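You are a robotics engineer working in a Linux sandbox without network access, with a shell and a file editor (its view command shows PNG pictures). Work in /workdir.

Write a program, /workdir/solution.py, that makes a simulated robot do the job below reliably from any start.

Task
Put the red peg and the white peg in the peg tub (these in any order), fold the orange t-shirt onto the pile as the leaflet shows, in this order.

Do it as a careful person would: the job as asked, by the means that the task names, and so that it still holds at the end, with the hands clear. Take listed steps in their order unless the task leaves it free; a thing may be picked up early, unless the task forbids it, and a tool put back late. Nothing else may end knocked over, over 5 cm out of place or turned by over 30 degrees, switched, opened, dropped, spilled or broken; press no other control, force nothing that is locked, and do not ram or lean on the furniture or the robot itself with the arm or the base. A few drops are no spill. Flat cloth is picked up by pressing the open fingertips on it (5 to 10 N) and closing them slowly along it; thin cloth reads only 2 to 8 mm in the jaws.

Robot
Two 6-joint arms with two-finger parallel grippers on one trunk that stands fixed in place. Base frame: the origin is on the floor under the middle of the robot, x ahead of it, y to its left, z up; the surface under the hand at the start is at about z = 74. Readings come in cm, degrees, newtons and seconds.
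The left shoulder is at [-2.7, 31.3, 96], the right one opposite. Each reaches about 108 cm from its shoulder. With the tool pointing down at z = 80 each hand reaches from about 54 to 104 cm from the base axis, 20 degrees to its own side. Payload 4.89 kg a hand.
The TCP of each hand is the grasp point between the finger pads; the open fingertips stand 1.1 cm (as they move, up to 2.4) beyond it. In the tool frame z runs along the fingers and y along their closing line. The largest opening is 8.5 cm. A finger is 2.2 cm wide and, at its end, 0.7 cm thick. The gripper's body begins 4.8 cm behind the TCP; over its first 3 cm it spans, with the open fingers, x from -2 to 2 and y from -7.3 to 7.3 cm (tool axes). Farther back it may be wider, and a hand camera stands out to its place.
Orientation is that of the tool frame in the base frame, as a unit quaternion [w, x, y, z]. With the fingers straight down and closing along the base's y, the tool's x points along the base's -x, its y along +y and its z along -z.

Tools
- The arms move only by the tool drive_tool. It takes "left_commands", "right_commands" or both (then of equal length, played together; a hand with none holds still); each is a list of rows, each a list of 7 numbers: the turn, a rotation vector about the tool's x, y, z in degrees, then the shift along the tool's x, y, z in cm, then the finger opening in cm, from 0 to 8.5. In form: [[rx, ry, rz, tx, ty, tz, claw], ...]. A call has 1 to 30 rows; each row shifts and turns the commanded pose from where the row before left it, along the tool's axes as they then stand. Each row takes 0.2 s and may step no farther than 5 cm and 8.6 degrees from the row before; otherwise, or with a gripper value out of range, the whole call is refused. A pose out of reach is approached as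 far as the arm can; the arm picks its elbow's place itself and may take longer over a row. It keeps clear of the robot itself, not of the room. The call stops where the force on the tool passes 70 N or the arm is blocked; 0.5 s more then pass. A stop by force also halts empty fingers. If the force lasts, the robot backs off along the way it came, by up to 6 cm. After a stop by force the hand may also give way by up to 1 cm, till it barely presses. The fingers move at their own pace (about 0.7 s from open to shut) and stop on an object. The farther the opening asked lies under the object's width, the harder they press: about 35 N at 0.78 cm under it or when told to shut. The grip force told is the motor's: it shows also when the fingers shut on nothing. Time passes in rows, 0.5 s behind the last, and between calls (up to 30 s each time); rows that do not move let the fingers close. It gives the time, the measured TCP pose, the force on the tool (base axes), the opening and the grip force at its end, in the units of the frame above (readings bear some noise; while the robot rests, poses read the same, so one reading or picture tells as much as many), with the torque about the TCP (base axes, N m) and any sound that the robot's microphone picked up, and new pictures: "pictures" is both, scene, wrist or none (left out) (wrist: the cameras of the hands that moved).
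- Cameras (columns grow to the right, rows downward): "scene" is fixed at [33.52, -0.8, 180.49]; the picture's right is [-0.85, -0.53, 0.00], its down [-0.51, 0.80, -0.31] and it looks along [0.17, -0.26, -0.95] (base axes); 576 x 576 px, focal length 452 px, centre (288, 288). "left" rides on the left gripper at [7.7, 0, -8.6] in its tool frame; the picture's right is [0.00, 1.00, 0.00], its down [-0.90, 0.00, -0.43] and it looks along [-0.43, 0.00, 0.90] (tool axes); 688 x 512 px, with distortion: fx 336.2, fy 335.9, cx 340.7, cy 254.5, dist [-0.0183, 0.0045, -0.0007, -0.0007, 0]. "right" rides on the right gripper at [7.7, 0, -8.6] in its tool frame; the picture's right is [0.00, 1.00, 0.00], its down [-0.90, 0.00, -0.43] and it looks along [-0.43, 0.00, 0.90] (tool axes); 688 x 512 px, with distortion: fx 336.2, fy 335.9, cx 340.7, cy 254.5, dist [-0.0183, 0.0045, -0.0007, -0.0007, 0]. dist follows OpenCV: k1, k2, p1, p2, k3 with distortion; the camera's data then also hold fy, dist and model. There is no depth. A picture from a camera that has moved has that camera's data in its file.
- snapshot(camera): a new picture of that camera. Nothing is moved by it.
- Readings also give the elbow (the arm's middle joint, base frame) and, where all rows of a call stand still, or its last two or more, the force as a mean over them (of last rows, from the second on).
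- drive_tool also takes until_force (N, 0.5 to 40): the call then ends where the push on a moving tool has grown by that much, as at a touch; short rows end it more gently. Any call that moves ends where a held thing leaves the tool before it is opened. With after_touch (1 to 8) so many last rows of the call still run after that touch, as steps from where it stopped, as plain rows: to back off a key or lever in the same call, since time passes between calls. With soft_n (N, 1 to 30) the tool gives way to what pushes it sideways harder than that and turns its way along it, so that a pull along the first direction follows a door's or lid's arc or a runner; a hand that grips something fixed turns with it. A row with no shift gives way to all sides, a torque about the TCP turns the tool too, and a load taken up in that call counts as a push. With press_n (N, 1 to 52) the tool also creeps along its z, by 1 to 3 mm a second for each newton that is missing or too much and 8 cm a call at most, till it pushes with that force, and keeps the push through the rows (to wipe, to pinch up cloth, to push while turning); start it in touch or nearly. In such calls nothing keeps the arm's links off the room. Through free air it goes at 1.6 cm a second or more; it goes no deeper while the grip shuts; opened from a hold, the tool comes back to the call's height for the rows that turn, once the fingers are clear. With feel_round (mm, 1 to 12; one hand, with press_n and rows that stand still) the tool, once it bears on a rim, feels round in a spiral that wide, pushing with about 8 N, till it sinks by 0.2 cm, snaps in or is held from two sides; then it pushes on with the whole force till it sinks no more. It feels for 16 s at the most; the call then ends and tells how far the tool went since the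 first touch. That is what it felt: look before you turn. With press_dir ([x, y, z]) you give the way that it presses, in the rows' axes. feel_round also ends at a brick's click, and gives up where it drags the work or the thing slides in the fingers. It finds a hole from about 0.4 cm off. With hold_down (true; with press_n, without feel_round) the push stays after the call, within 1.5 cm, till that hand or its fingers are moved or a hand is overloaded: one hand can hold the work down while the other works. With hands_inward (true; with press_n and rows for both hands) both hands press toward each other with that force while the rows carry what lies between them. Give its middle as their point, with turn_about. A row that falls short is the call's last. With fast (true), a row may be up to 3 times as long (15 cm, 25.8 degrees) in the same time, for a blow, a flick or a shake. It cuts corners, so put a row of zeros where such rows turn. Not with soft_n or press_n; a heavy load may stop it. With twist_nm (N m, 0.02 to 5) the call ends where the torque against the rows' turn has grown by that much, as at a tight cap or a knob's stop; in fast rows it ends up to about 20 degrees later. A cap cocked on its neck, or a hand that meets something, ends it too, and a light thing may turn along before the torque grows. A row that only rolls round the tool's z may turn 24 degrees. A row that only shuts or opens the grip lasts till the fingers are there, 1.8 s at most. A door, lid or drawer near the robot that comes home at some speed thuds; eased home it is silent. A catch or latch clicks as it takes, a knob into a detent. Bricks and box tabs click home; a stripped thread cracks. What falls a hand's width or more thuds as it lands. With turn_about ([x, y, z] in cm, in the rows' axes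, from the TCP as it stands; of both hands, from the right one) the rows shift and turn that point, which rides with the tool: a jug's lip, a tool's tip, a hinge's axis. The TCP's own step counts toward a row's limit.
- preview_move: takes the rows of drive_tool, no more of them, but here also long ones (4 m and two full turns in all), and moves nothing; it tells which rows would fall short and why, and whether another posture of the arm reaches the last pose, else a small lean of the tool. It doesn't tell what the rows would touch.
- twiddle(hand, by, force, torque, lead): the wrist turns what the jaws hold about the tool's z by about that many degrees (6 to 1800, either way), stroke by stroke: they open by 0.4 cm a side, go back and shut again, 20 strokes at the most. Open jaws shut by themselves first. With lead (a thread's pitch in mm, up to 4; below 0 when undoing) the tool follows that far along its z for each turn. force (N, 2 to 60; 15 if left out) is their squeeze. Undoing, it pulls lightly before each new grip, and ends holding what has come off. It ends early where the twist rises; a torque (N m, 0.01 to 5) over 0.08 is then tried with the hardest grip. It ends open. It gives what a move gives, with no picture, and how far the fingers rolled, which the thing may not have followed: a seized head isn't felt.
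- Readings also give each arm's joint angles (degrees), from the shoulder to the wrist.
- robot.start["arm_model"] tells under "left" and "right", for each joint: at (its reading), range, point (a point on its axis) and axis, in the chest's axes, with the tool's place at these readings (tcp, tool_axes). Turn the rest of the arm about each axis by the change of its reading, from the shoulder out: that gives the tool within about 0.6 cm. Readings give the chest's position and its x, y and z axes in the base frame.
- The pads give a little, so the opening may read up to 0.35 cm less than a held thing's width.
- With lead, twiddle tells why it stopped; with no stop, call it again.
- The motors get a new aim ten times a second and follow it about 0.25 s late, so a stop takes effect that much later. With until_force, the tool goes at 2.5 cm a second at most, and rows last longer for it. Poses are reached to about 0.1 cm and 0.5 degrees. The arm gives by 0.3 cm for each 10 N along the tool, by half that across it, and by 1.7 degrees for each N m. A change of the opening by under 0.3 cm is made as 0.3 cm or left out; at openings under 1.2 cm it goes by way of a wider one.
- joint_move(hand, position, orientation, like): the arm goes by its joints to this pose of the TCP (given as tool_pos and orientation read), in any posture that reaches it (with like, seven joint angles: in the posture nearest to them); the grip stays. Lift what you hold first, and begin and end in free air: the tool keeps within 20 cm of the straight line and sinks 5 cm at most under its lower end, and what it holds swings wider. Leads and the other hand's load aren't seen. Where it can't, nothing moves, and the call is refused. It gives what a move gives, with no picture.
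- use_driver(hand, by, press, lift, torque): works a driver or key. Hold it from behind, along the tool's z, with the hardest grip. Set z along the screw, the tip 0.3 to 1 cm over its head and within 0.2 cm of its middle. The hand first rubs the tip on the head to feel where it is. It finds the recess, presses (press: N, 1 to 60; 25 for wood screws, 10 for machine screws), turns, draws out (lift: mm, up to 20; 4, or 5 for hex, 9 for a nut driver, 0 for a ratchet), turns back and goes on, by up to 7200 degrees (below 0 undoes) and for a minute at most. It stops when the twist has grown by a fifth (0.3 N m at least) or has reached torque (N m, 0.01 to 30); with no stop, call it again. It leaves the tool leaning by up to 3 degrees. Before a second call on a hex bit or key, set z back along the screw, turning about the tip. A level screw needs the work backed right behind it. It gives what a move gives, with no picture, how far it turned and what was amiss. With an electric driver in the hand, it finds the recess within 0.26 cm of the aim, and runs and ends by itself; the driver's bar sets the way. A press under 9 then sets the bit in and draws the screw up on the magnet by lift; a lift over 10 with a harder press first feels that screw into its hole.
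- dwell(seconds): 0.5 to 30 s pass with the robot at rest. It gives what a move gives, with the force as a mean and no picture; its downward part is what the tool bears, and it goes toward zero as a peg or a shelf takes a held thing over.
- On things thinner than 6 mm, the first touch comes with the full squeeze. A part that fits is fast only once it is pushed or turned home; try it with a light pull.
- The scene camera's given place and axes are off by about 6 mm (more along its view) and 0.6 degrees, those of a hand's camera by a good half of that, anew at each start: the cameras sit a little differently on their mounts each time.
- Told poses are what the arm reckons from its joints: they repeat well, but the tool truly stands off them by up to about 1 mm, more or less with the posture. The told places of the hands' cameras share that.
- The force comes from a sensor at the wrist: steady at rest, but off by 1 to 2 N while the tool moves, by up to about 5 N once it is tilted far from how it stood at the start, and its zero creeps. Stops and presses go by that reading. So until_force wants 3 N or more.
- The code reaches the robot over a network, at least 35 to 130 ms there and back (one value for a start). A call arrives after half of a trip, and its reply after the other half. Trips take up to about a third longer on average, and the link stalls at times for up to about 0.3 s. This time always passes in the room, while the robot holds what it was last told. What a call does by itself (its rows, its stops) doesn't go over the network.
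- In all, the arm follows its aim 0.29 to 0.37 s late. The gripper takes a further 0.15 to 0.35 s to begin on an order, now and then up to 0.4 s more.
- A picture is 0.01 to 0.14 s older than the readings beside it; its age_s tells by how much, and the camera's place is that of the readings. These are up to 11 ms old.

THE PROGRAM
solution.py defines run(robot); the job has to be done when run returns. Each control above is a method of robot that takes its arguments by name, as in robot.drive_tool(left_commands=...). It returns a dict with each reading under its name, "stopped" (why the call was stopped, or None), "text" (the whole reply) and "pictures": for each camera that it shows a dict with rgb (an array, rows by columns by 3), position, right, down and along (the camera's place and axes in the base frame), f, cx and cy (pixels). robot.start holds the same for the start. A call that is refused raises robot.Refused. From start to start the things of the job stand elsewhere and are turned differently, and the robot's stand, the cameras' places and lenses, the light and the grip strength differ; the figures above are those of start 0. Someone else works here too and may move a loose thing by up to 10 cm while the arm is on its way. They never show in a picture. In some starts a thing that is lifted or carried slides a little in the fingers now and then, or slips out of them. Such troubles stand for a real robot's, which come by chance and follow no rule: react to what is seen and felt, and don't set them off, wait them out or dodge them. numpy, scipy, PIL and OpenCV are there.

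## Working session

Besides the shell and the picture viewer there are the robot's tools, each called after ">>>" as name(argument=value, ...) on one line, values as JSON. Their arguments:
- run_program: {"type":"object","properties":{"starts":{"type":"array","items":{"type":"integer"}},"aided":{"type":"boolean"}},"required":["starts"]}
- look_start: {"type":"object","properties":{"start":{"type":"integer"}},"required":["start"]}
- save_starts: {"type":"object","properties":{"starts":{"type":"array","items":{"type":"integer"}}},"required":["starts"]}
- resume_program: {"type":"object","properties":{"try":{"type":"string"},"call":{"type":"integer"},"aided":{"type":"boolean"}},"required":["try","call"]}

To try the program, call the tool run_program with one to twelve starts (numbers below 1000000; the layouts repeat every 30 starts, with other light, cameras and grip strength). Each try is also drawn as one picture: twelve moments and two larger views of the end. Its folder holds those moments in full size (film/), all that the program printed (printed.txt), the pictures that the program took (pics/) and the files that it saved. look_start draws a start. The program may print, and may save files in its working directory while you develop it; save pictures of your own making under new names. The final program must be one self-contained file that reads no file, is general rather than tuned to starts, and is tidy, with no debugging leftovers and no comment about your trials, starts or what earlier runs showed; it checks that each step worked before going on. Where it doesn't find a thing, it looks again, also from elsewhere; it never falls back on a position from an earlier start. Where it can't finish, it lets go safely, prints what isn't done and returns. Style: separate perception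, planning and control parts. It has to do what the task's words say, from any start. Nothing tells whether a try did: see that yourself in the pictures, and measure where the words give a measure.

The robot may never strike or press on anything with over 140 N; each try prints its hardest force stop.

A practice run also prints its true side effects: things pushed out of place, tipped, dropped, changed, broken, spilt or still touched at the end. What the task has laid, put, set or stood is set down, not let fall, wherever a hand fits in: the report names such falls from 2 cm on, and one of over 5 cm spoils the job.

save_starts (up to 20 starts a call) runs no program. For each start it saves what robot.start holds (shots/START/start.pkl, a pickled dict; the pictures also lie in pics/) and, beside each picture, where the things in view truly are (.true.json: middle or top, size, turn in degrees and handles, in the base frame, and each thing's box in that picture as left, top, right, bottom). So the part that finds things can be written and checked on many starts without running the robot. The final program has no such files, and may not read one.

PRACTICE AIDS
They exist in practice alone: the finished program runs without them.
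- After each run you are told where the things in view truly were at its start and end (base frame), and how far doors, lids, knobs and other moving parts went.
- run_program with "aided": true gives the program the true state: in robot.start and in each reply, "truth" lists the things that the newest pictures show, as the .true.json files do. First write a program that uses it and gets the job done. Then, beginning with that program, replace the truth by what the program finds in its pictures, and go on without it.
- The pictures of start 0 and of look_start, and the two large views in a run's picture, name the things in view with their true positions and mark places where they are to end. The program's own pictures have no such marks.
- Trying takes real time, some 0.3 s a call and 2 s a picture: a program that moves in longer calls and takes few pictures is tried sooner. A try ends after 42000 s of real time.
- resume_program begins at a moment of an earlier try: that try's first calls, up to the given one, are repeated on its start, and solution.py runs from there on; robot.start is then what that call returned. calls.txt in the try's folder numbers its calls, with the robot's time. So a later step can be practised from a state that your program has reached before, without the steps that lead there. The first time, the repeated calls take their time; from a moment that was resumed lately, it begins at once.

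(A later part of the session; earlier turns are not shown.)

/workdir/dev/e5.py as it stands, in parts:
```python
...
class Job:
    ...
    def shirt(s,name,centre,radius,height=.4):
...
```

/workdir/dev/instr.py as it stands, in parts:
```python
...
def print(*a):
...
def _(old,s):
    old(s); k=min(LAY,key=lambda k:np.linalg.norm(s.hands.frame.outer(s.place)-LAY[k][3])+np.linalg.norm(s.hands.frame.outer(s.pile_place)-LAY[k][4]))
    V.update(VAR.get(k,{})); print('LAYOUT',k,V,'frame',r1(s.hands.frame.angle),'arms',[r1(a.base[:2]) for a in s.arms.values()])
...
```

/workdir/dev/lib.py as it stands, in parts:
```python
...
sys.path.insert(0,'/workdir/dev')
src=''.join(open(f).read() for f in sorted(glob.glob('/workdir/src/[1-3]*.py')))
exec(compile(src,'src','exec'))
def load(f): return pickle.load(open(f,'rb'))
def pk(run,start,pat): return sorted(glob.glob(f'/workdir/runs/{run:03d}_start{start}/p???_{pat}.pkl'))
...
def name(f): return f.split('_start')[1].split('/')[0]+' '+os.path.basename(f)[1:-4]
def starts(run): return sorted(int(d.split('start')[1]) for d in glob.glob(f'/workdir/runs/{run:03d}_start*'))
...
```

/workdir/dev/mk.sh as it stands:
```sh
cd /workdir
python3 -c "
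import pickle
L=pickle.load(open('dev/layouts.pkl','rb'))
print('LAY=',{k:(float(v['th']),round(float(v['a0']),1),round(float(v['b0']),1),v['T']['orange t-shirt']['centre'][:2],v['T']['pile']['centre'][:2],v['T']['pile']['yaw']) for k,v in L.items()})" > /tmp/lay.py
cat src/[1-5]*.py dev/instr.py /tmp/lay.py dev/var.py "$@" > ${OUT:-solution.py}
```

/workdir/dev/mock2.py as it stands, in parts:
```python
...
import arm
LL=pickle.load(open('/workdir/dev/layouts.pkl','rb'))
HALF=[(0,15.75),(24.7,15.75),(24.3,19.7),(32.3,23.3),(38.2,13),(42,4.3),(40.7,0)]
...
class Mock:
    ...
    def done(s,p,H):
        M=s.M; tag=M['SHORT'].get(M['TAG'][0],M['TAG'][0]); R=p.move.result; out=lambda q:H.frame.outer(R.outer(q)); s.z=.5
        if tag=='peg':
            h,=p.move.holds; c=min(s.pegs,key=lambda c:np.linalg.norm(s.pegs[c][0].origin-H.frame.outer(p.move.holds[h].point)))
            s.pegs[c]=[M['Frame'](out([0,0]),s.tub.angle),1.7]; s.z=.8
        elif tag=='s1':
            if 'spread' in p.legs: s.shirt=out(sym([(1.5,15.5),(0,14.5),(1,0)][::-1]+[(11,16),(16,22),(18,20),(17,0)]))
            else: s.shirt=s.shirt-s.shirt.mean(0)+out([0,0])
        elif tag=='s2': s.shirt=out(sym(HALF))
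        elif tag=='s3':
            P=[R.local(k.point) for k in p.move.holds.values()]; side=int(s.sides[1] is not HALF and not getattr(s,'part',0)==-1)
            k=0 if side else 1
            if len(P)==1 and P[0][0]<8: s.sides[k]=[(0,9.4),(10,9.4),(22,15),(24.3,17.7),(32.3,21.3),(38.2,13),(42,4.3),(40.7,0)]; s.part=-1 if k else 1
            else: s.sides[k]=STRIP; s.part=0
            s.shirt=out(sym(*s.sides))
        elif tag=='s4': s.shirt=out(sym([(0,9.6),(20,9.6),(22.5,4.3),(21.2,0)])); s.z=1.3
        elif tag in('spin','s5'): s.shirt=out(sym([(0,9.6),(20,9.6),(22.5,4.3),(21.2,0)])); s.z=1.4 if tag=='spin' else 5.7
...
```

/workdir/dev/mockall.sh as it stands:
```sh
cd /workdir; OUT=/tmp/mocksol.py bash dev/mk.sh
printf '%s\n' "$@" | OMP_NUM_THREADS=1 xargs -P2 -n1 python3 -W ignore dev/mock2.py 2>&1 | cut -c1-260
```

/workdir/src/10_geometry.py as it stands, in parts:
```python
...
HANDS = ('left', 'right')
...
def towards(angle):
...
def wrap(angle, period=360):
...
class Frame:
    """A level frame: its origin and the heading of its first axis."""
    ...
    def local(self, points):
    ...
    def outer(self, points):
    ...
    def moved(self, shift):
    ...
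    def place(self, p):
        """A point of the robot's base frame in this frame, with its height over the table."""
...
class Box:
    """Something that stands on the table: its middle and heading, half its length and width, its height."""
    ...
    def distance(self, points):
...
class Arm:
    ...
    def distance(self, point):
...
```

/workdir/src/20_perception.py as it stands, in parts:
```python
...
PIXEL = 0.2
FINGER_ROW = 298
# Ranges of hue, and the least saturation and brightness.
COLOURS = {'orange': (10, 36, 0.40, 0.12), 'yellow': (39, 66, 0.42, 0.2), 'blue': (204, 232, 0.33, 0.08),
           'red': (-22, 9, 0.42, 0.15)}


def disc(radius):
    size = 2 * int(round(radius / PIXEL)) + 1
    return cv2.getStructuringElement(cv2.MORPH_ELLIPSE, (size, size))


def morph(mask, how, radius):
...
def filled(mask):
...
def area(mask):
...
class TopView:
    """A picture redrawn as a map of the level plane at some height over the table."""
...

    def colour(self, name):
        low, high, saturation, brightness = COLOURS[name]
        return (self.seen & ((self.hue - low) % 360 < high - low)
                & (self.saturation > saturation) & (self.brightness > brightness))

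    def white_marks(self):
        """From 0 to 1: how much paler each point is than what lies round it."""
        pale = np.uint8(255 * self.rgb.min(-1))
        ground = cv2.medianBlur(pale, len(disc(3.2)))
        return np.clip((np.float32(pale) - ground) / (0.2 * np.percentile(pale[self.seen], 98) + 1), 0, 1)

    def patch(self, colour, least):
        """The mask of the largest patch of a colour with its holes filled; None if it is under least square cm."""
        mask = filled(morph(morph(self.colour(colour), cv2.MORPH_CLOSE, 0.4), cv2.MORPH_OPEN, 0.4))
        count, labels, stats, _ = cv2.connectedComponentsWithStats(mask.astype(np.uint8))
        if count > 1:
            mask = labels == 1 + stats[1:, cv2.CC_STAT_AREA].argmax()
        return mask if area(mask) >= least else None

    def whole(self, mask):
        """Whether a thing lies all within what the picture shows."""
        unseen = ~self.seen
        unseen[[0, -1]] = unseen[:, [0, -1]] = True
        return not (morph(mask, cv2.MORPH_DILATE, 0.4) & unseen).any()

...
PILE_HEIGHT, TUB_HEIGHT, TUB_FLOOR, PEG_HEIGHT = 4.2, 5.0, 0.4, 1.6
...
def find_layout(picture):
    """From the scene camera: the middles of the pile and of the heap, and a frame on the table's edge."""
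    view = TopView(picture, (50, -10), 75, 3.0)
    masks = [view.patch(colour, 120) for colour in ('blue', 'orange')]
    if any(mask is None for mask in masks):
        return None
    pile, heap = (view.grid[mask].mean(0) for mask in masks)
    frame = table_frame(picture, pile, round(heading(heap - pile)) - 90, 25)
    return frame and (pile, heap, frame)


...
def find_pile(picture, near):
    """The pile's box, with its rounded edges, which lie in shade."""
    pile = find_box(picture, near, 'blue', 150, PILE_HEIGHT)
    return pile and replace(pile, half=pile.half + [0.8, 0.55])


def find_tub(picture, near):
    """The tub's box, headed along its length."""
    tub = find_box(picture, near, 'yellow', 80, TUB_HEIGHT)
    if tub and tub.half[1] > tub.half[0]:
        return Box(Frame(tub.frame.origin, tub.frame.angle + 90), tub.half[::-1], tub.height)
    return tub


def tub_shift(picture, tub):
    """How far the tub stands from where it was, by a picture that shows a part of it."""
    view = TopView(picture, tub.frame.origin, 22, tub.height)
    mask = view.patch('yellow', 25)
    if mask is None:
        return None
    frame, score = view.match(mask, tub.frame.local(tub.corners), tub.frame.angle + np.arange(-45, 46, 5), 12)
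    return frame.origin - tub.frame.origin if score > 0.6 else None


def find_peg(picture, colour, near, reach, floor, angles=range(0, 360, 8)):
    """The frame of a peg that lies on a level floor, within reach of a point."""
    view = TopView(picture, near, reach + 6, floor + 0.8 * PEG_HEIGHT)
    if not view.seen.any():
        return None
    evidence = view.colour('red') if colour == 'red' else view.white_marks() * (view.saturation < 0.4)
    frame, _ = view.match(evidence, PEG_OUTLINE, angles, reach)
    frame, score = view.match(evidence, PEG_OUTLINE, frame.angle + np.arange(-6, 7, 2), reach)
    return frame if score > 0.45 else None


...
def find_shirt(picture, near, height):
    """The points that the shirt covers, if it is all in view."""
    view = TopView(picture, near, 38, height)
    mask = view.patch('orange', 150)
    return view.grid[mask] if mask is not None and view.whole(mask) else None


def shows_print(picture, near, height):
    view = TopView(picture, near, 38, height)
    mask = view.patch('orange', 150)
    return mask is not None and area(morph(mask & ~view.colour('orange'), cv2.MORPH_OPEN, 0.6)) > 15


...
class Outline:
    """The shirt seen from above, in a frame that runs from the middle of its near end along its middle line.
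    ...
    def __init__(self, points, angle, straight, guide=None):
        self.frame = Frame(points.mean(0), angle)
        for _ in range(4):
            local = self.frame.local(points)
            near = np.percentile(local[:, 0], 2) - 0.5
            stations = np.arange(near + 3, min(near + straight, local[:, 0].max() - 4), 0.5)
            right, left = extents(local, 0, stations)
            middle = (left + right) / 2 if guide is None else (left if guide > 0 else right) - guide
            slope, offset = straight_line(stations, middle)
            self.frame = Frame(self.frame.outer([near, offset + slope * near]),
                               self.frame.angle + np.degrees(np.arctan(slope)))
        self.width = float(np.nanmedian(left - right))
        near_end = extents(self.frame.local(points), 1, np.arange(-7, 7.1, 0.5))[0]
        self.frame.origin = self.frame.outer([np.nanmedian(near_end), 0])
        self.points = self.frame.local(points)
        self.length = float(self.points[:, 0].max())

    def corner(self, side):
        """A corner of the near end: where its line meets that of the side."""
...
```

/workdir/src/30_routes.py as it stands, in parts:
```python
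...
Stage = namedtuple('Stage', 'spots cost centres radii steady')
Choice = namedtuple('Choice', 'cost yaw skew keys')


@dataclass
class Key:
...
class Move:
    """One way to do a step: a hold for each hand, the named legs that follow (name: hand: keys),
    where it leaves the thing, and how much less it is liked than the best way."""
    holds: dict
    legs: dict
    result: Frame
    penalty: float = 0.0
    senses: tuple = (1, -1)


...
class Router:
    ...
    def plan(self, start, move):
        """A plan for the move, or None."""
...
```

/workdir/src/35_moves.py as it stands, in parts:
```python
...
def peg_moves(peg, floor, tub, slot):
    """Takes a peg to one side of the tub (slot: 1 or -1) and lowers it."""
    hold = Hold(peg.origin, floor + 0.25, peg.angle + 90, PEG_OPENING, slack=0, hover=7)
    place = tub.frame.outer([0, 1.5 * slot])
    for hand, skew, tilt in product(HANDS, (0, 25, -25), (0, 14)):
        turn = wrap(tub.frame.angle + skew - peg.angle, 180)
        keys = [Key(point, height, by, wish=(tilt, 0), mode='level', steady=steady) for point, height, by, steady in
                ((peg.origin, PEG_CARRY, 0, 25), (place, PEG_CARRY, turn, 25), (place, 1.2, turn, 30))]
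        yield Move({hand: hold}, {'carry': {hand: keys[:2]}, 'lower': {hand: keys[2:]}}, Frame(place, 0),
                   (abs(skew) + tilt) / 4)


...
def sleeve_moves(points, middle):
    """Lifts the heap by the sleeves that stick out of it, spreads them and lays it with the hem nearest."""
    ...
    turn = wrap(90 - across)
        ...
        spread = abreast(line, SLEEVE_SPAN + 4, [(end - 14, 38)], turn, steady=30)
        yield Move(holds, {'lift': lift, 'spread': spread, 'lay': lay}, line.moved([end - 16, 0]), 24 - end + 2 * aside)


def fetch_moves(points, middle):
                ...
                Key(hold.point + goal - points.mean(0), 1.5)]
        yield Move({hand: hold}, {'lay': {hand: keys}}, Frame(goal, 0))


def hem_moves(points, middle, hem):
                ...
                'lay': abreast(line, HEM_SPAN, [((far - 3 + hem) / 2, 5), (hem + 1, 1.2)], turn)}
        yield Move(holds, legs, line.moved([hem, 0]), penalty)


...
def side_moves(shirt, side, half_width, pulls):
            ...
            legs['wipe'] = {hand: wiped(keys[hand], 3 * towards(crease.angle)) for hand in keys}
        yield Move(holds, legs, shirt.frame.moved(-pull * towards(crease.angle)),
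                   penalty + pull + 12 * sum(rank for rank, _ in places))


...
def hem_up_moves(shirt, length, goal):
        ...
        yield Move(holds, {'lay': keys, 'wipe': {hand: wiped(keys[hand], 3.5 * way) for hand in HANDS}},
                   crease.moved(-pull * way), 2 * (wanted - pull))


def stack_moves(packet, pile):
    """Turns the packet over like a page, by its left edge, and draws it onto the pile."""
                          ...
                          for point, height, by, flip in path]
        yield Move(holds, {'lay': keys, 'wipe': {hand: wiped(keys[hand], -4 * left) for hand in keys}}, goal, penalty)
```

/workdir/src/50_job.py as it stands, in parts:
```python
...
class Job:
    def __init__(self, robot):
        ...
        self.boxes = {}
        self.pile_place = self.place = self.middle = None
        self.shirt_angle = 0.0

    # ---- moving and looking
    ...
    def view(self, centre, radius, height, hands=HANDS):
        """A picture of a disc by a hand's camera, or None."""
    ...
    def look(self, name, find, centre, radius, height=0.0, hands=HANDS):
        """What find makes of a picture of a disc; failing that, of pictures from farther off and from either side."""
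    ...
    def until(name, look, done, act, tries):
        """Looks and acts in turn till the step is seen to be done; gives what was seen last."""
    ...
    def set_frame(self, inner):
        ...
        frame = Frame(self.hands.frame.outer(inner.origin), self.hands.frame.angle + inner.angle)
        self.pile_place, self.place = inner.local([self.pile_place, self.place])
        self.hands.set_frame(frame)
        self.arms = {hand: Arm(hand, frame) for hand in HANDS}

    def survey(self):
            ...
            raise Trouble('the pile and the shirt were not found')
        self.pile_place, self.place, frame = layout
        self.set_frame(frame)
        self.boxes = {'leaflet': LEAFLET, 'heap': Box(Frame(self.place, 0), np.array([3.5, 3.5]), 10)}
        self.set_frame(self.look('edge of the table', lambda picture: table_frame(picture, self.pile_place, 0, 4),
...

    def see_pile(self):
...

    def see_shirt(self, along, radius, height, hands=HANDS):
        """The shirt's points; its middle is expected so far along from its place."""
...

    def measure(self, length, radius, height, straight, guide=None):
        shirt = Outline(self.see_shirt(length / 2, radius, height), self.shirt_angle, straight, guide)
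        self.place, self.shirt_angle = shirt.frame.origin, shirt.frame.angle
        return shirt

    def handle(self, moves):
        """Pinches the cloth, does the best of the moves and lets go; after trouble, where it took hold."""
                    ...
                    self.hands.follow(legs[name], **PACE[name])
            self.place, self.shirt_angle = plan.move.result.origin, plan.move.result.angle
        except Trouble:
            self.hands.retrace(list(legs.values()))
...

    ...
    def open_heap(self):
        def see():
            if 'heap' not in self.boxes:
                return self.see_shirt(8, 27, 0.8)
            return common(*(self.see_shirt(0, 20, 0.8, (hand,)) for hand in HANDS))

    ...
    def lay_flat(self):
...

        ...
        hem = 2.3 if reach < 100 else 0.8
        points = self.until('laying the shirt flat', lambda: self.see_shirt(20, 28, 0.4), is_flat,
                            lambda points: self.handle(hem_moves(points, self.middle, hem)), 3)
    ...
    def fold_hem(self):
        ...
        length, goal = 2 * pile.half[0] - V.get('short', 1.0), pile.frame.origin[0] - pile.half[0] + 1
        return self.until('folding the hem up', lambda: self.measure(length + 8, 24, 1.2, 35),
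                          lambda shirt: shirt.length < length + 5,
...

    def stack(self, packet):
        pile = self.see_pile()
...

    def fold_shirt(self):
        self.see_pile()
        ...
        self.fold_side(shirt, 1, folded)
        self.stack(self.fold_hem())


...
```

```bash
cd /workdir; cat dev/col.py | head -30; ls shots/6 shots/6/pics; python3 - <<'E'
import json; print(json.dumps(json.load(open('/workdir/shots/6/pics/000_scene.true.json')))[:1500])
E
```

```text
import sys;sys.path.insert(0,'/workdir/dev')
from ortho import *
L=pickle.load(open('dev/layouts.pkl','rb'))
from collections import defaultdict
S=defaultdict(list)
for i in range(40):
    s=pickle.load(open(f'shots/{i}/start.pkl','rb')); l=L[i%30]; T=l['T']
    P=lambda a,b,z:np.append(l['u']*(a+l['a0'])+l['v']*(b+l['b0']),z)
    for cam,p in s['pictures'].items():
        vis={o['name'] for o in json.load(open(f'shots/{i}/pics/000_{cam}.true.json'))['things']}
        f=cv2.blur(p['rgb'],(3,3))
        pts={'table':[P(a,b,74) for a in(8,25) for b in(-30,5,55)],'floor':[P(-8,b,74) for b in (-30,-10,10,50,70)]}
        if 'orange t-shirt' in vis: pts['shirt']=[np.array(T['orange t-shirt']['centre'])+[dx,dy,0] for dx in(-3,3) for dy in (-3,3)]
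        if 'peg tub' in vis and 'peg tub' in T: pts['tub']=[np.array(T['peg tub']['centre'])+[dx,dy,0] for dx in(-3,3) for dy in (-3,3)]
        if 'red peg' in vis:
            pts['pile']=[np.array(T['pile']['centre'])+np.append(l['u']*da+l['v']*db,1.1) for da in(-7,7) for db in (-7,7)]
            if cam!='scene': pts['red']=[np.array(T['red peg']['centre'])+[0,0,.8]]
        for k,v in pts.items():
            d=np.array(v)-p['position']; ok=d@np.array(p['along'])>5; uv=project(p,np.array(v))[ok].round().astype(int); uv=uv[(uv[:,0]>0)&(uv[:,0]<f.shape[1])&(uv[:,1]>0)&(uv[:,1]<(f.shape[0] if cam=='scene' else 330))]
            if len(uv): S[k].append(np.median(f[uv[:,1],uv[:,0]],0))
for k,v in S.items():
    v=np.array(v); h=cv2.cvtColor((v[None]/255).astype(np.float32),cv2.COLOR_RGB2HSV)[0]
    print(k,len(v),'H',np.percentile(h[:,0],[0,5,15,50,85,95,100]).round(),'S',np.percentile(h[:,1],[0,5,15,50,85,95,100]).round(2),'V',np.percentile(h[:,2],[0,5,15,50,85,95,100]).round(2))
ims=[cv2.resize(pickle.load(open(f'shots/{i}/start.pkl','rb'))['pictures']['scene']['rgb'],(300,300))[...,::-1] for i in range(30)]
ims=[cv2.putText(im.copy(),str(i),(4,20),0,.7,(0,0,255),2) for i,im in enumerate(ims)]
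cv2.imwrite('/tmp/a.png',np.vstack([np.hstack(ims[i:i+6]) for i in range(0,30,6)]))
shots/6:
pics
start.pkl

shots/6/pics:
000_left.json
000_left.png
000_left.true.json
000_right.json
000_right.png
000_right.true.json
000_scene.json
000_scene.png
000_scene.true.json
{"time_s": 0.0, "things": [{"name": "red peg", "centre": [38.3, -30.2, 79.0], "size": [8.4, 2.1, 1.6], "yaw": -78.0, "tilt": 0, "foot_top_z": [78.2, 79.8], "box": [376, 332, 409, 341]}, {"name": "peg tub", "top": [67.5, -28.8, 74.4], "size": [12.2, 9.2], "yaw": -97.0}, {"name": "white peg", "centre": [44.8, -33.2, 79.0], "size": [8.4, 2.1, 1.6], "yaw": -98.0, "tilt": 0, "foot_top_z": [78.2, 79.8], "box": [389, 305, 423, 319]}, {"name": "orange t-shirt", "centre": [41.5, 5.4, 77.2], "corners": [[50.8, -0.9, 74.4], [38.3, 17.7, 74.8], [32.2, 11.1, 74.2], [47.2, -5.4, 74.3]], "top_z": 85.1, "own_corners": [[49.4, 4.8, 74.1], [42.1, 5.0, 74.1], [37.9, 15.8, 74.1], [45.9, -2.9, 74.1]], "lies_open": 0.2, "neck": [33.5, 8.8, 74.5], "box": [215, 274, 303, 342]}, {"name": "peg tub", "centre": [67.5, -28.8, 76.5], "size": [14.0, 11.0, 5.0], "yaw": -97.0, "tilt": 0, "foot_top_z": [74.0, 79.0], "box": [368, 206, 424, 255]}, {"name": "folded blue t-shirt", "centre": [41.3, -32.1, 77.1], "size": [18.9, 22.9, 2.1], "yaw": -89.0, "tilt": 0, "foot_top_z": [76.1, 78.2], "box": [365, 284, 434, 370]}, {"name": "folded blue t-shirt", "centre": [42.3, -31.7, 75.0], "size": [18.9, 22.9, 2.1], "yaw": -91.0, "tilt": 0, "foot_top_z": [73.8, 76.2], "box": [360, 283, 417, 360]}, {"name": "leaflet", "centre": [90.2, 7.8, 87.3], "size": [42.0, 19.3, 26.5], "yaw": -95.0, "tilt": 0, "foot_top_z": [74.0, 100.5], "box": [193, 52, 366, 191]}]}
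```

>>> save_starts(starts=[100,101,102,103,104,105,106,107,108,109,110,111,112,113,114,115,116,117,118,119])

```text
shots/100: start.pkl, pics/000_scene.true.json, pics/000_right.true.json, pics/000_left.true.json
shots/101: start.pkl, pics/000_scene.true.json, pics/000_right.true.json, pics/000_left.true.json
shots/102: start.pkl, pics/000_scene.true.json, pics/000_right.true.json, pics/000_left.true.json
shots/103: start.pkl, pics/000_scene.true.json, pics/000_right.true.json, pics/000_left.true.json
shots/104: start.pkl, pics/000_scene.true.json, pics/000_right.true.json, pics/000_left.true.json
shots/105: start.pkl, pics/000_scene.true.json, pics/000_right.true.json, pics/000_left.true.json
shots/106: start.pkl, pics/000_scene.true.json, pics/000_right.true.json, pics/000_left.true.json
shots/107: start.pkl, pics/000_scene.true.json, pics/000_right.true.json, pics/000_left.true.json
shots/108: start.pkl, pics/000_scene.true.json, pics/000_right.true.json, pics/000_left.true.json
shots/109: start.pkl, pics/000_scene.true.json, pics/000_right.true.json, pics/000_left.true.json
shots/110: start.pkl, pics/000_scene.true.json, pics/000_right.true.json, pics/000_left.true.json
shots/111: start.pkl, pics/000_scene.true.json, pics/000_right.true.json, pics/000_left.true.json
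shots/112: start.pkl, pics/000_scene.true.json, pics/000_right.true.json, pics/000_left.true.json
shots/113: start.pkl, pics/000_scene.true.json, pics/000_right.true.json, pics/000_left.true.json
shots/114: start.pkl, pics/000_scene.true.json, pics/000_right.true.json, pics/000_left.true.json
shots/115: start.pkl, pics/000_scene.true.json, pics/000_right.true.json, pics/000_left.true.json
shots/116: start.pkl, pics/000_scene.true.json, pics/000_right.true.json, pics/000_left.true.json
shots/117: start.pkl, pics/000_scene.true.json, pics/000_right.true.json, pics/000_left.true.json
shots/118: start.pkl, pics/000_scene.true.json, pics/000_right.true.json, pics/000_left.true.json
shots/119: start.pkl, pics/000_scene.true.json, pics/000_right.true.json, pics/000_left.true.json
```

```bash
cd /workdir; cat > /tmp/a.py <<'E'
from lib import *
import json
from collections import defaultdict
S=defaultdict(list)
for i in sorted(int(d) for d in os.listdir('/workdir/shots')):
    s=load(f'/workdir/shots/{i}/start.pkl')
    for cam,p in s['pictures'].items():
        hsv=cv2.cvtColor(cv2.GaussianBlur(np.float32(p['rgb'])/255,(0,0),.8),cv2.COLOR_RGB2HSV)
        row={}
        for o in json.load(open(f'/workdir/shots/{i}/pics/000_{cam}.true.json'))['things']:
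            k={'orange t-shirt':(5,50),'peg tub':(28,75),'folded blue t-shirt':(190,250),'red peg':(-30,18)}.get(o['name'])
            if not k or 'box' not in o or o['name'] in row: continue
            l,t,r,b=np.maximum(0,o['box']); z=hsv[t:b+1,l:r+1].reshape(-1,3); h=(z[:,0]-k[0])%360+k[0]; m=(h<k[1])&(z[:,1]>.3)&(z[:,2]>.12)
            if m.sum()>(40 if o['name']=='red peg' else 400) and m.mean()>.25: row[o['name']]=1; S[o['name']].append((i,cam[0],*np.percentile(h[m],[3,50,97]),np.median(z[m,1]),np.median(z[m,2])))
for k,v in S.items():
    a=np.array([x[2:] for x in v]); print(k,len(v))
    for j,n in enumerate(('h3','h50','h97','S','V')): print('  ',n,np.percentile(a[:,j],[0,3,15,50,85,97,100]).round(2))
    o=np.argsort(a[:,1]); print('  low',[(v[j][:2],round(v[j][3])) for j in o[:4]],'high',[(v[j][:2],round(v[j][3])) for j in o[-4:]])
E
dev/py /tmp/a.py
```

```text
red peg 145
   h3 [-25.92 -24.24 -22.43 -20.21 -17.02 -14.45 -11.98]
   h50 [-5.73 -0.11  1.53  2.87  3.83  4.74  5.75]
   h97 [ 1.83  4.07  7.38 11.3  14.09 15.48 16.38]
   S [0.45 0.48 0.52 0.59 0.65 0.68 0.7 ]
   V [0.33 0.43 0.49 0.6  0.7  0.81 0.86]
  low [((23, 'l'), -6), ((113, 'l'), -3), ((27, 'l'), -1), ((4, 'r'), 0)] high [((7, 's'), 5), ((33, 's'), 5), ((111, 'r'), 6), ((105, 'r'), 6)]
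orange t-shirt 169
   h3 [16.82 17.27 18.81 19.66 20.65 21.29 22.38]
   h50 [20.27 21.11 21.67 22.54 23.87 26.52 28.8 ]
   h97 [23.71 25.06 27.22 29.54 32.82 35.29 38.97]
   S [0.61 0.64 0.67 0.69 0.71 0.73 0.73]
   V [0.41 0.46 0.53 0.65 0.73 0.83 0.91]
  low [((31, 'r'), 20), ((112, 'r'), 20), ((27, 'r'), 21), ((32, 'l'), 21)] high [((36, 'l'), 27), ((16, 'l'), 28), ((6, 'l'), 28), ((35, 's'), 29)]
folded blue t-shirt 173
   h3 [196.29 203.65 206.43 209.55 211.53 212.98 214.48]
   h50 [211.26 212.02 213.41 215.13 216.36 217.37 218.47]
   h97 [213.32 214.04 215.18 216.84 218.27 219.4  220.18]
   S [0.37 0.43 0.45 0.49 0.53 0.55 0.59]
   V [0.3  0.4  0.46 0.53 0.62 0.68 0.73]
  low [((35, 'r'), 211), ((111, 'l'), 212), ((18, 'l'), 212), ((105, 'l'), 212)] high [((27, 's'), 218), ((4, 'l'), 218), ((27, 'r'), 218), ((27, 'l'), 218)]
peg tub 126
   h3 [38.31 40.16 41.65 43.16 44.6  49.01 55.21]
   h50 [42.41 44.35 47.02 49.07 52.87 55.12 58.88]
   h97 [51.3  55.56 58.84 63.14 66.68 68.89 72.14]
   S [0.54 0.61 0.67 0.74 0.79 0.81 0.84]
   V [0.31 0.36 0.51 0.65 0.73 0.82 0.9 ]
  low [((31, 'r'), 42), ((119, 'r'), 43), ((115, 'r'), 44), ((37, 's'), 44)] high [((39, 'l'), 56), ((29, 'r'), 57), ((18, 'l'), 57), ((23, 'l'), 59)]
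```

```bash
cd /workdir; cat > dev/ed.py <<'E'
def sub(f,a,b,n=1):
    s=open(f).read(); assert s.count(a)>=1,(f,a); open(f,'w').write(s.replace(a,b) if n==0 else s.replace(a,b,n))
def between(f,a,b,new):
    s=open(f).read(); i=s.index(a); j=s.index(b,i) if b else len(s); open(f,'w').write(s[:i]+new+s[j:])
G,P,R,M,C,J=['/workdir/src/'+x for x in ('10_geometry.py','20_perception.py','30_routes.py','35_moves.py','40_control.py','50_job.py')]
I='/workdir/dev/instr.py'
E
cat > /tmp/e.py <<'E'
from ed import *
between(P,"# Ranges of hue","def disc",'''# Ranges of hue, and the least saturation and brightness.
Colour = namedtuple('Colour', 'low high saturation brightness')
ORANGE, YELLOW = Colour(10, 43, 0.40, 0.12), Colour(39, 70, 0.42, 0.2)
BLUE, RED = Colour(204, 232, 0.30, 0.08), Colour(-22, 9, 0.42, 0.15)


''')
between(P,"    def colour(self, name):","    def white_marks",'''    def shows(self, colour):
        return (self.seen & ((self.hue - colour.low) % 360 < colour.high - colour.low)
                & (self.saturation > colour.saturation) & (self.brightness > colour.brightness))

    def shirt_colour(self):
        """The shirt's orange in this picture: the brighter that is, the nearer it comes to the tub's yellow."""
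        mask = self.patch(ORANGE, 120)
        hue = 0 if mask is None else np.median(self.hue[mask & self.shows(ORANGE)])
        return ORANGE._replace(high=max(36, hue + 8))

''')
between(P,"    def patch(self, colour, least):","    def whole",'''    def patch(self, colour, least):
        """The mask of a patch of a colour with its holes filled: a large one near the middle of the map.
        None if there is none of at least so many square cm."""
        mask = filled(morph(morph(self.shows(colour), cv2.MORPH_CLOSE, 0.4), cv2.MORPH_OPEN, 0.4))
        _, labels, stats, middles = cv2.connectedComponentsWithStats(mask.astype(np.uint8))
        areas = stats[1:, cv2.CC_STAT_AREA] * PIXEL ** 2
        off = np.linalg.norm(middles[1:] - len(mask) / 2, axis=1) / len(mask)
        merit = np.where(areas >= least, np.minimum(areas, 4 * least) / (1 + (4 * off) ** 2), 0)
        return labels == 1 + merit.argmax() if merit.any() else None

''')
sub(P,"for colour in ('blue', 'orange')]","for colour in (BLUE, view.shirt_colour())]")
sub(P,"near, 'blue',","near, BLUE,"); sub(P,"near, 'yellow',","near, YELLOW,"); sub(P,"patch('yellow'","patch(YELLOW")
sub(P,"view.colour('red')","view.shows(RED)",0); sub(P,"view.patch('orange', 150)","view.patch(view.shirt_colour(), 150)",0); sub(P,"view.colour('orange')","view.shows(ORANGE)")
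E
dev/py /tmp/e.py; cat > dev/t_layout.py <<'E'
from lib import *
import json
L=load('/workdir/dev/layouts.pkl'); F0=Frame(np.zeros(2),0.)
for i in sorted(int(d) for d in os.listdir('/workdir/shots')):
    p=dict(load(f'/workdir/shots/{i}/start.pkl')['pictures']['scene']); p.update(position=F0.place(p['position']),on_hand=False,**{a:np.array(p[a]) for a in ('right','down','along')})
    T=L[i%30]['T']; r=find_layout(p)
    if r is None: print(i,'none',end='; '); continue
    e=[np.linalg.norm(r[0]-T['pile']['centre'][:2]),np.linalg.norm(r[1]-T['orange t-shirt']['centre'][:2]),wrap(r[2].angle-L[i%30]['th'])]
    if max(map(abs,e))>5: print(i,np.round(e,1),end='; ')
print()
for run in (10,):
  for s in starts(run):
    for f in pk(run,s,'s[1-5]_*'):
        p=load(f); T=p['truth'].get('orange t-shirt')
        if T is None: continue
        v=TopView(p,T['centre'][:2],38,.5); c=v.shirt_colour(); m=v.patch(c,150)
        if m is None or c.high>36 or not v.whole(m): print(name(f),round(c.high),None if m is None else (round(area(m)),v.whole(m)))
E
dev/py dev/t_layout.py
```

```text
20 none; 39 none; 
0 031_s2_right 37 (1394, True)
0 032_s3_right 37 (1394, True)
0 039_s3_right 36 (1122, True)
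0 040_s3_right 36 (1122, True)
0 048_s4_right 36 (816, False)
0 056_s4_right 36 (444, True)
0 057_s4_right 36 (290, False)
0 059_s5_right 37 (336, False)
0 060_s5_left 37 (452, True)
0 067_s5_right 37 (458, True)
0 074_s5_right 36 (460, True)
4 024_s2_left 36 (584, True)
4 031_s2_left 37 (1353, True)
4 032_s3_left 37 (1354, True)
4 039_s3_left 37 (1064, True)
4 040_s3_left 37 (1063, True)
4 056_s4_right 36 None
6 018_s1_left 41 (277, True)
6 026_s1_left 43 (562, True)
6 027_s2_left 43 (564, True)
6 034_s2_left 44 (1317, True)
6 041_s2_left 44 (1310, True)
6 042_s3_left 44 (1312, True)
6 049_s3_left 43 (1052, True)
6 050_s3_left 43 (1052, True)
6 057_s3_left 42 (776, True)
6 058_s4_left 42 (779, True)
6 065_s4_left 42 (383, True)
6 066_s4_right 36 None
6 068_s5_left 42 (341, False)
6 069_s5_left 42 (380, True)
12 075_s4_right 36 None
13 056_s4_right 36 (168, False)
13 058_s5_right 36 (370, False)
17 053_s4_left 36 (811, False)
17 062_s4_right 36 None
20 038_s2_right 36 (1385, True)
20 039_s3_right 36 (1387, True)
20 055_s4_right 36 (756, False)
20 064_s4_right 36 (311, False)
20 066_s5_right 36 (175, False)
25 030_s2_left 36 (833, False)
25 038_s2_left 36 (832, False)
25 046_s2_left 36 (828, False)
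25 054_s2_left 36 (827, False)
```

```bash
cd /workdir; cat > /tmp/e.py <<'E'
from ed import *
sub(R,"Choice = namedtuple('Choice', 'cost yaw skew keys')\n","Choice = namedtuple('Choice', 'cost yaw skew keys')\n# Where a thing is to be looked for: a disc round a frame's origin, at some height.\nPlace = namedtuple('Place', 'frame radius height')\n")
sub(R,"    result: Frame\n","    result: Place\n")
sub(M,"{hand: keys[2:]}}, Frame(place, 0),\n                   (abs(skew) + tilt) / 4)","{hand: keys[2:]}},\n                   Place(Frame(place, 0), 5, TUB_FLOOR), (abs(skew) + tilt) / 4)")
sub(M,"'lay': lay}, line.moved([end - 16, 0]), 24 - end + 2 * aside)","'lay': lay}, Place(line.moved([end - 6, 0]), 26, 0.8),\n                   24 - end + 2 * aside)")
sub(M,"{hand: keys}}, Frame(goal, 0))","{hand: keys}}, Place(Frame(goal, 0), 20, 0.8))")
sub(M,"legs, line.moved([hem, 0]), penalty)","legs, Place(line.moved([hem + 20, 0]), 28, 0.4), penalty)")
sub(M,"legs, shirt.frame.moved(-pull * towards(crease.angle)),","legs, Place(shirt.middle.moved(-pull * towards(crease.angle)), 27, 0.5),")
sub(M,"crease.moved(-pull * way), 2 * (wanted - pull))","Place(crease.moved((length / 2 - pull) * way), 18, 1.2), 2 * (wanted - pull))")
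sub(M,"for hand in keys}}, goal, penalty)","for hand in keys}},\n                   Place(pile.frame, 18, pile.height + 1.3), penalty)")
sub(P,"        self.length = float(self.points[:, 0].max())\n","        self.length = float(self.points[:, 0].max())\n        self.middle = Frame(self.frame.outer([self.length / 2, 0]), self.frame.angle)\n")
sub(J,"        self.pile_place = self.place = self.middle = None\n        self.shirt_angle = 0.0\n","        self.pile_place = self.place = self.middle = None\n")
sub(J,"        self.pile_place, self.place = inner.local([self.pile_place, self.place])\n","        self.pile_place = inner.local(self.pile_place)\n        self.place = self.place._replace(frame=Frame(inner.local(self.place.frame.origin), 0))\n")
sub(J,"        self.pile_place, self.place, frame = layout\n","        self.pile_place, heap, frame = layout\n        self.place = Place(Frame(heap, 0), 20, 0.8)\n")
sub(J,"Box(Frame(self.place, 0), np.array([3.5, 3.5]), 10)","Box(self.place.frame, np.array([3.5, 3.5]), 10)")
between(J,"    def see_shirt","    def handle",'''    def see_shirt(self, hands=HANDS):
        """The points that the shirt covers."""
        frame, radius, height = self.place
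        return self.look('shirt', lambda picture: find_shirt(picture, frame.origin, height), frame.origin, radius,
                         height, hands)

    def measure(self, straight, guide=None):
        return Outline(self.see_shirt(), self.place.frame.angle, straight, guide)

''')
sub(J,"            self.place, self.shirt_angle = plan.move.result.origin, plan.move.result.angle\n","            self.place = plan.move.result\n")
sub(J,"return self.see_shirt(8, 27, 0.8)","return self.see_shirt()")
sub(J,"self.see_shirt(0, 20, 0.8, (hand,))","self.see_shirt((hand,))")
sub(J,"lambda: self.see_shirt(20, 28, 0.4), is_flat","self.see_shirt, is_flat")
sub(J,"        self.place, self.shirt_angle = shirt.frame.origin, shirt.frame.angle\n        return self.until('folding a side in', lambda: self.measure(shirt.length, 27, 0.5, 22.5, guide),","        return self.until('folding a side in', lambda: self.measure(22.5, guide),")
sub(J,"lambda: self.measure(length + 8, 24, 1.2, 35)","lambda: self.measure(35)")
between(J,"    def stack(","    def fold_shirt",'''    def stack(self):
        pile = self.see_pile()
        self.until('stacking the shirt', lambda: self.measure(20), lambda shirt: pile.distance(shirt.middle.origin) == 0,
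                   lambda shirt: self.handle(stack_moves(shirt, pile)), 2)

''')
sub(J,"        self.stack(self.fold_hem())","        self.fold_hem()\n        self.stack()")
sub(I,"s.hands.frame.outer(s.place)","s.hands.frame.outer(s.place.frame.origin)")
K='/workdir/dev/mock2.py'
sub(K,"R=p.move.result; out","R=p.move.result.frame; R=M['Frame'](R.outer([-{'s1':10*('spread' in p.legs),'s2':20,'s3':21,'s4':11.2,'s5':11.2}.get(tag,0),0]),R.angle); out")
E
dev/py /tmp/e.py; echo "VAR={}" > dev/var.py; V="dict()" bash dev/mockall.sh 0 4 17 20 10 12 2 25 1 29
```

```text
0 t 192 cpu 18 peg:0.5 peg:2.1 s1:2.8 s2:6.8 s3:4.2 s3:3.0 s4:8.2 s5:16.9
4 t 198 cpu 20 peg:0.4 peg:5.3 s1:0.5 s2:0.3 s3:3.0 s3:4.9 s4:3.3 s5:16.9
17 t 227 cpu 63 peg:0.3 peg:0.2 s1:2.6 s2:25.0 s3:4.0 s3:47.3/40(22.7s) s3:1.5 s4:52.7/10.8(17.2s) s5:16.8
10 t 188 cpu 24 peg:16.5/6.2 s1:5.5 s2:47.6/10 s3:13.6 s3:14.1 s4:7.7 s5:40.2
20 t 196 cpu 111 peg:0.3 peg:0.2 s1:2.1 s2:18.4 s3:75.6/12(86.1s) s3:3.2 s4:34.0(8.9s) s5:16.8
12 t 197 cpu 26 peg:1.7 peg:0.7 s1:3.8 s2:31.5 s3:4.1 s3:10.7 s4:4.9 s5:27.9
2 t 207 cpu 26 peg:0.2 peg:0.2 s1:37.9/11 s2:229.3/45 s3:31.5/12.7 s3:41.7/40 s3:45.1/24 s4:13.9 s5:22.9
25 t 220 cpu 28 peg:0.1 peg:0.2 s1:79.1/60 s1:23.6/4 s2:162.2/10 s3:19.3/12.8 s3:41.7/40 s3:37.3/12 s4:11.6 s5:22.1
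1 t 206 cpu 43 peg:0.1 peg:0.1 s1:19.5 s2:89.5(8.8s) s3:17.3/12.8 s3:41.7/40(15.6s) s3:9.9 s4:6.2 s5:20.1
29 t 205 cpu 44 peg:0.1 peg:0.2 s1:8.3 s2:64.8/10(8.1s) s3:15.8/12.8 s3:41.7/40(19.2s) s3:6.9 s4:5.8 s5:20.1
```

```bash
cd /workdir; cat dev/var.py; grep -h "plan s2\|plan s4\|plan s5\|fast" /tmp/mock/{10,2,25,1}/log.txt | cut -c1-220; sed -n '/^def stack_moves/,$p' src/35_moves.py | head -50
```

```text
VAR={}
   plan s2 2.5 cost 47.6 pen 10 {'l': [9.0, 40.0, 180.3], 'r': [9.2, 13.7, 180.3]} 8.0s
  t=77.2 real=14 n=6 {'fast': True}  l:[22.0, 40.8, 9.0, -90.0, 21.9, -2.5] w=0.4 F=[0.0, 0.0, 0.0] r:[22.0, 12.8, 9.0, 90.0, 37.3, 23.3] w=0.4 F=[0.0, 0.0, 0.0]
   plan s4 2.5 cost 7.7 pen 0.0 {'l': [2.8, 34.2, 180.0], 'r': [2.8, 19.4, 180.0]} 1.5s
   plan s5 2.5 cost 40.2 pen 0 {'r': [15.7, 35.5, 90.0]} 0.9s
   plan s2 2.5 cost 229.3 pen 45 {'l': [2.2, 36.4, 179.5], 'r': [1.9, 10.1, 179.5]} 5.2s
  t=90.4 real=13 n=9 {'fast': True}  l:[15.0, 39.3, 9.0, 90.0, 52.4, 31.7] w=0.4 F=[0.0, 0.0, 0.0] r:[15.0, 11.3, 9.0, 90.0, -17.2, 64.7] w=0.4 F=[0.0, 0.0, 0.0]
   plan s4 2.5 cost 13.9 pen 0.0 {'l': [1.4, 19.9, 180.7], 'r': [1.6, 4.9, 180.7]} 1.6s
   plan s5 2.5 cost 22.9 pen 0 {'l': [16.1, 21.3, 90.6]} 0.3s
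   plan s2 2.5 cost 162.2 pen 10 {'l': [4.9, 39.3, 180.0], 'r': [4.9, 13.1, 180.0]} 6.4s
  t=106.2 real=18 n=6 {'fast': True}  l:[22.0, 40.3, 9.0, 90.0, 65.7, 29.7] w=0.4 F=[0.0, 0.0, 0.0] r:[22.0, 12.3, 9.0, 90.0, 24.6, 44.0] w=0.4 F=[0.0, 0.0, 0.0]
   plan s4 2.5 cost 11.6 pen 0.0 {'l': [1.3, 20.9, 180.0], 'r': [1.3, 6.1, 180.0]} 1.8s
   plan s5 2.5 cost 22.1 pen 0 {'l': [17.3, 22.1, 90.0]} 0.3s
   plan s2 2.5 cost 89.5 pen 0 {'l': [8.9, 38.7, 180.0], 'r': [8.9, 12.5, 180.0]} 8.8s
  t=91.4 real=19 n=6 {'fast': True}  l:[25.0, 39.7, 9.0, 90.0, 55.6, 25.7] w=0.4 F=[0.0, 0.0, 0.0] r:[25.0, 11.7, 9.0, 90.0, 18.6, 35.0] w=0.4 F=[0.0, 0.0, 0.0]
   plan s4 2.5 cost 6.2 pen 0.0 {'l': [1.1, 20.1, 180.7], 'r': [1.5, 5.3, 180.7]} 2.4s
   plan s5 2.5 cost 20.1 pen 0 {'l': [15.3, 21.4, 90.6]} 0.3s
def stack_moves(packet, pile):
    """Turns the packet over like a page, by its left edge, and draws it onto the pile."""
    goal = Frame(pile.frame.outer([-packet.length / 2, 0]), pile.frame.angle)
    turn = wrap(goal.angle - packet.frame.angle)
    inset, tilt, apex, opening = V.get('inset', 3.2), V.get('tilt', 14), V.get('apex', 15), V.get('open', 4.6)
    left = towards(goal.angle + 90)
    choices = [({hand: V.get('at', 0.52) * packet.length}, 30 * V.get('two', 0)) for hand in HANDS]
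    if V.get('two'):
        choices += [(dict(zip(order, (3, packet.length - 6))), 0) for order in (HANDS, HANDS[::-1])]
    for stations, penalty in choices:
        holds, keys = {}, {}
        for hand, along in stations.items():
            right_edge, left_edge = extents(packet.points, 0, [along])[:, 0]
            grip = left_edge - inset
            holds[hand] = Hold(packet.frame.outer([along, grip + opening / 2 * np.cos(np.radians(tilt))]),
                               0.6 + (opening / 2 + 0.7) * np.sin(np.radians(tilt)), packet.frame.angle + 90, opening,
                               slack=10, tilt=tilt, scoop=V.get('scoop', 1))
            radius = grip - right_edge
            hinge = goal.local(packet.frame.outer([packet.length / 2, right_edge]))[1]
            if V.get('carry'):
                hinge, apex = min(hinge, pile.half[1] + 3), radius + 4
            path = [(packet.frame.outer([along, right_edge + radius * np.cos(angle)]), 1 + min(apex - 1, radius) * np.sin(angle), 0, flip)
                    for angle, flip in zip(np.radians([35, 65]), (0.2, 0.35))]
            path += [(packet.frame.outer([along, right_edge]), apex, 0, 0.5), (goal.outer([along, hinge]), apex, turn, 0.5),
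                     (goal.outer([along, hinge - 0.42 * radius]), min(apex - 1, 0.9 * radius), turn, 0.65),
                     (goal.outer([along, 4.5 - grip]), pile.height + 6.5, turn, 0.9),
                     (goal.outer([along, -grip]), pile.height + 1.9, turn, 1)]
            keys[hand] = [Key(point, height, by, flip, (flip * (tilt + V.get('out', 28)) - tilt) * left, 'level', 25)
                          for point, height, by, flip in path]
        yield Move(holds, {'lay': keys, 'wipe': {hand: wiped(keys[hand], -4 * left) for hand in keys}},
                   Place(pile.frame, 18, pile.height + 1.3), penalty)
```

```bash
cd /workdir; cat > dev/var.py <<'E'
VAR={0:dict(),
     4:dict(two=1,scoop=0,upscoop=0,sidewipe=1,jerk=1),
     6:dict(shares=(0,),tilt=22,up='d',upscoop=0,far=24),
     17:dict(apex=12.5,tilt=8,scoop=0,sidewipe=1),
     20:dict(carry=1,shares=(0,),tilt=22,scoop=0),
     14:dict(two=1,carry=1,shares=(0,),up='d',sidewipe=1,jerk=1),
     10:dict(inset=4.2,open=5.6,deep=3.0),
     12:dict(two=1,apex=12.5,sidewipe=1,jerk=1),
     2:dict(out=40),
     25:dict(apex=17,tilt=22,sidewipe=1,far=24,upscoop=0),
     1:dict(scoop=0,out=15,jerk=1,up='d'),
     29:dict(tilt=8,apex=13,sidewipe=1)}
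E
bash dev/mockall.sh 4 6 17 14 10 12 2 25 1 29 20; grep -h "plan s5" /tmp/mock/{4,14,12,20,6}/log.txt; tail -22 /tmp/mock/4/log.txt | cut -c1-230
```

```text
6 t 206 cpu 19 peg:3.9 peg:1.9 s1:1.2 s2:14.8/14 s3:3.0 s3:4.8 s4:39.6/33.8 s5:24.0
4 t 203 cpu 20 peg:0.4 peg:5.3 s1:0.5 s2:0.3 s3:3.5 s3:5.4 s4:3.3 s5:46.9/30
14 t 211 cpu 28 peg:0.3 peg:1.7 s1:0.5 s2:13.5 s3:7.2 s3:7.4 s4:40.7/32.9 s5:54.2/30
10 t 187 cpu 22 peg:16.5/6.2 s1:5.5 s2:47.6/10 s3:13.6 s3:14.1 s4:7.7 s5:38.5
17 t 234 cpu 69 peg:0.3 peg:0.2 s1:2.6 s2:25.0 s3:5.2 s3:49.2/40(27.0s) s3:1.8 s4:52.7/10.8(17.0s) s5:12.2
12 t 201 cpu 42 peg:1.7 peg:0.7 s1:3.8 s2:32.6(8.2s) s3:4.6 s3:11.4 s4:4.9 s5:57.9/30(16.8s)
2 t 207 cpu 26 peg:0.2 peg:0.2 s1:37.9/11 s2:229.3/45 s3:31.5/12.7 s3:41.7/40 s3:45.1/24 s4:13.9 s5:35.9
25 t 227 cpu 30 peg:0.1 peg:0.2 s1:79.1/60 s1:23.6/4 s2:167.3/45 s3:23.3/12.8 s3:41.9/40 s3:38.2/12 s4:11.6 s5:32.1
1 t 206 cpu 39 peg:0.1 peg:0.1 s1:19.5 s2:91.7/10 s3:17.3/12.8 s3:41.7/40(13.6s) s3:9.9 s4:6.7 s5:9.7
29 t 211 cpu 42 peg:0.1 peg:0.2 s1:8.3 s2:64.8/10 s3:16.9/12.8 s3:41.9/40(18.5s) s3:7.4 s4:5.8 s5:14.7
20 t 197 cpu 101 peg:0.3 peg:0.2 s1:2.1 s2:18.4 s3:75.6/12(81.6s) s3:3.2 s4:66.8/36.7 s5:28.7
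   plan s5 2.5 cost 46.9 pen 30 {'r': [15.6, 34.1, 89.7]} 1.3s
   plan s5 2.5 cost 54.2 pen 30 {'l': [33.6, 34.4, 90.0]} 8.0s
   plan s5 2.5 cost 57.9 pen 30 {'l': [14.3, 34.3, 89.8]} 16.8s
   plan s5 2.5 cost 28.7 pen 0 {'r': [33.5, 34.7, 90.0]} 0.4s
   plan s5 2.5 cost 24.0 pen 0 {'r': [33.7, 33.5, 89.1]} 0.9s
PILE [14.6, -9.9] 4.2 [23.3, 19.3] true
  t=179.6 real=18 n=18   l:[19.0, 21.9, 34.0, -42.3, -7.4, 6.7] w=8.5 F=[0.0, 0.0, 0.0] r:[13.9, -53.4, 38.0, -39.5, -0.0, -0.0] w=8.5 F=[0.0, 0.0, 0.0]
   picture 27 s5 left
MEAS s5 [3.9, 25.5] -0.3 len 22.4 
     left [9.7, 9.6, 9.6, 9.6, 9.6] 
     right [-9.7, -9.6, -9.6, -9.6, -9.6]
   plan s5 2.5 cost 46.9 pen 30 {'r': [15.6, 34.1, 89.7]} 1.3s
  t=185.0 real=19 n=24   l:[12.6, 97.4, 38.0, 40.5, -0.0, 0.0] w=8.5 F=[0.0, 0.0, 0.0] r:[15.6, 34.1, 7.3, -0.3, -0.1, -14.0] w=4.6 F=[0.0, 0.0, 0.0]
  t=186.0 real=19 n=2   r:[15.6, 34.1, 1.3, -0.3, -0.1, -14.0] w=4.6 F=[0.0, 0.0, 0.0]
  t=188.4 real=19 n=9 {'press_n': 7}  r:[15.6, 34.1, 0.8, -0.3, -0.1, -14.0] w=0.4 F=[0.0, 0.0, 0.0]
  t=193.6 real=19 n=23   r:[15.5, -16.3, 6.1, 4.2, -2.0, 27.9] w=0.4 F=[0.0, 0.0, 0.0]
  t=194.6 real=19 n=2   r:[15.5, -16.3, 6.1, 4.2, -2.0, 27.9] w=2.5 F=[0.0, 0.0, 0.0]
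  t=195.8 real=19 n=3   r:[15.8, -20.2, 6.1, 4.2, -2.0, 27.9] w=2.5 F=[0.0, 0.0, 0.0]
  t=196.8 real=19 n=2   r:[15.8, -20.2, 6.1, 4.2, -2.0, 27.9] w=3.6 F=[0.0, 0.0, 0.0]
  t=197.8 real=19 n=2   r:[15.8, -20.2, 13.1, 4.2, -2.0, 27.9] w=3.6 F=[0.0, 0.0, 0.0]
  t=199.8 real=19 n=7   l:[12.6, 97.4, 38.0, 40.5, 0.0, -0.0] w=8.5 F=[0.0, 0.0, 0.0] r:[19.7, -8.6, 38.3, 14.4, -9.7, -2.5] w=8.5 F=[0.0, 0.0, 0.0]
   picture 28 s5 right
MEAS s5 [3.3, -10.7] 4.1 len 22.7 
     left [9.7, 9.6, 9.7, 9.7, 9.7] 
     right [-9.8, -9.7, -9.7, -9.6, -9.7]
  t=202.8 real=20 n=12   l:[12.6, 97.4, 38.0, 40.5, -0.0, 0.0] w=8.5 F=[0.0, 0.0, 0.0] r:[13.9, -53.4, 38.0, -39.5, 0.0, 0.0] w=8.5 F=[0.0, 0.0, 0.0]
END
```

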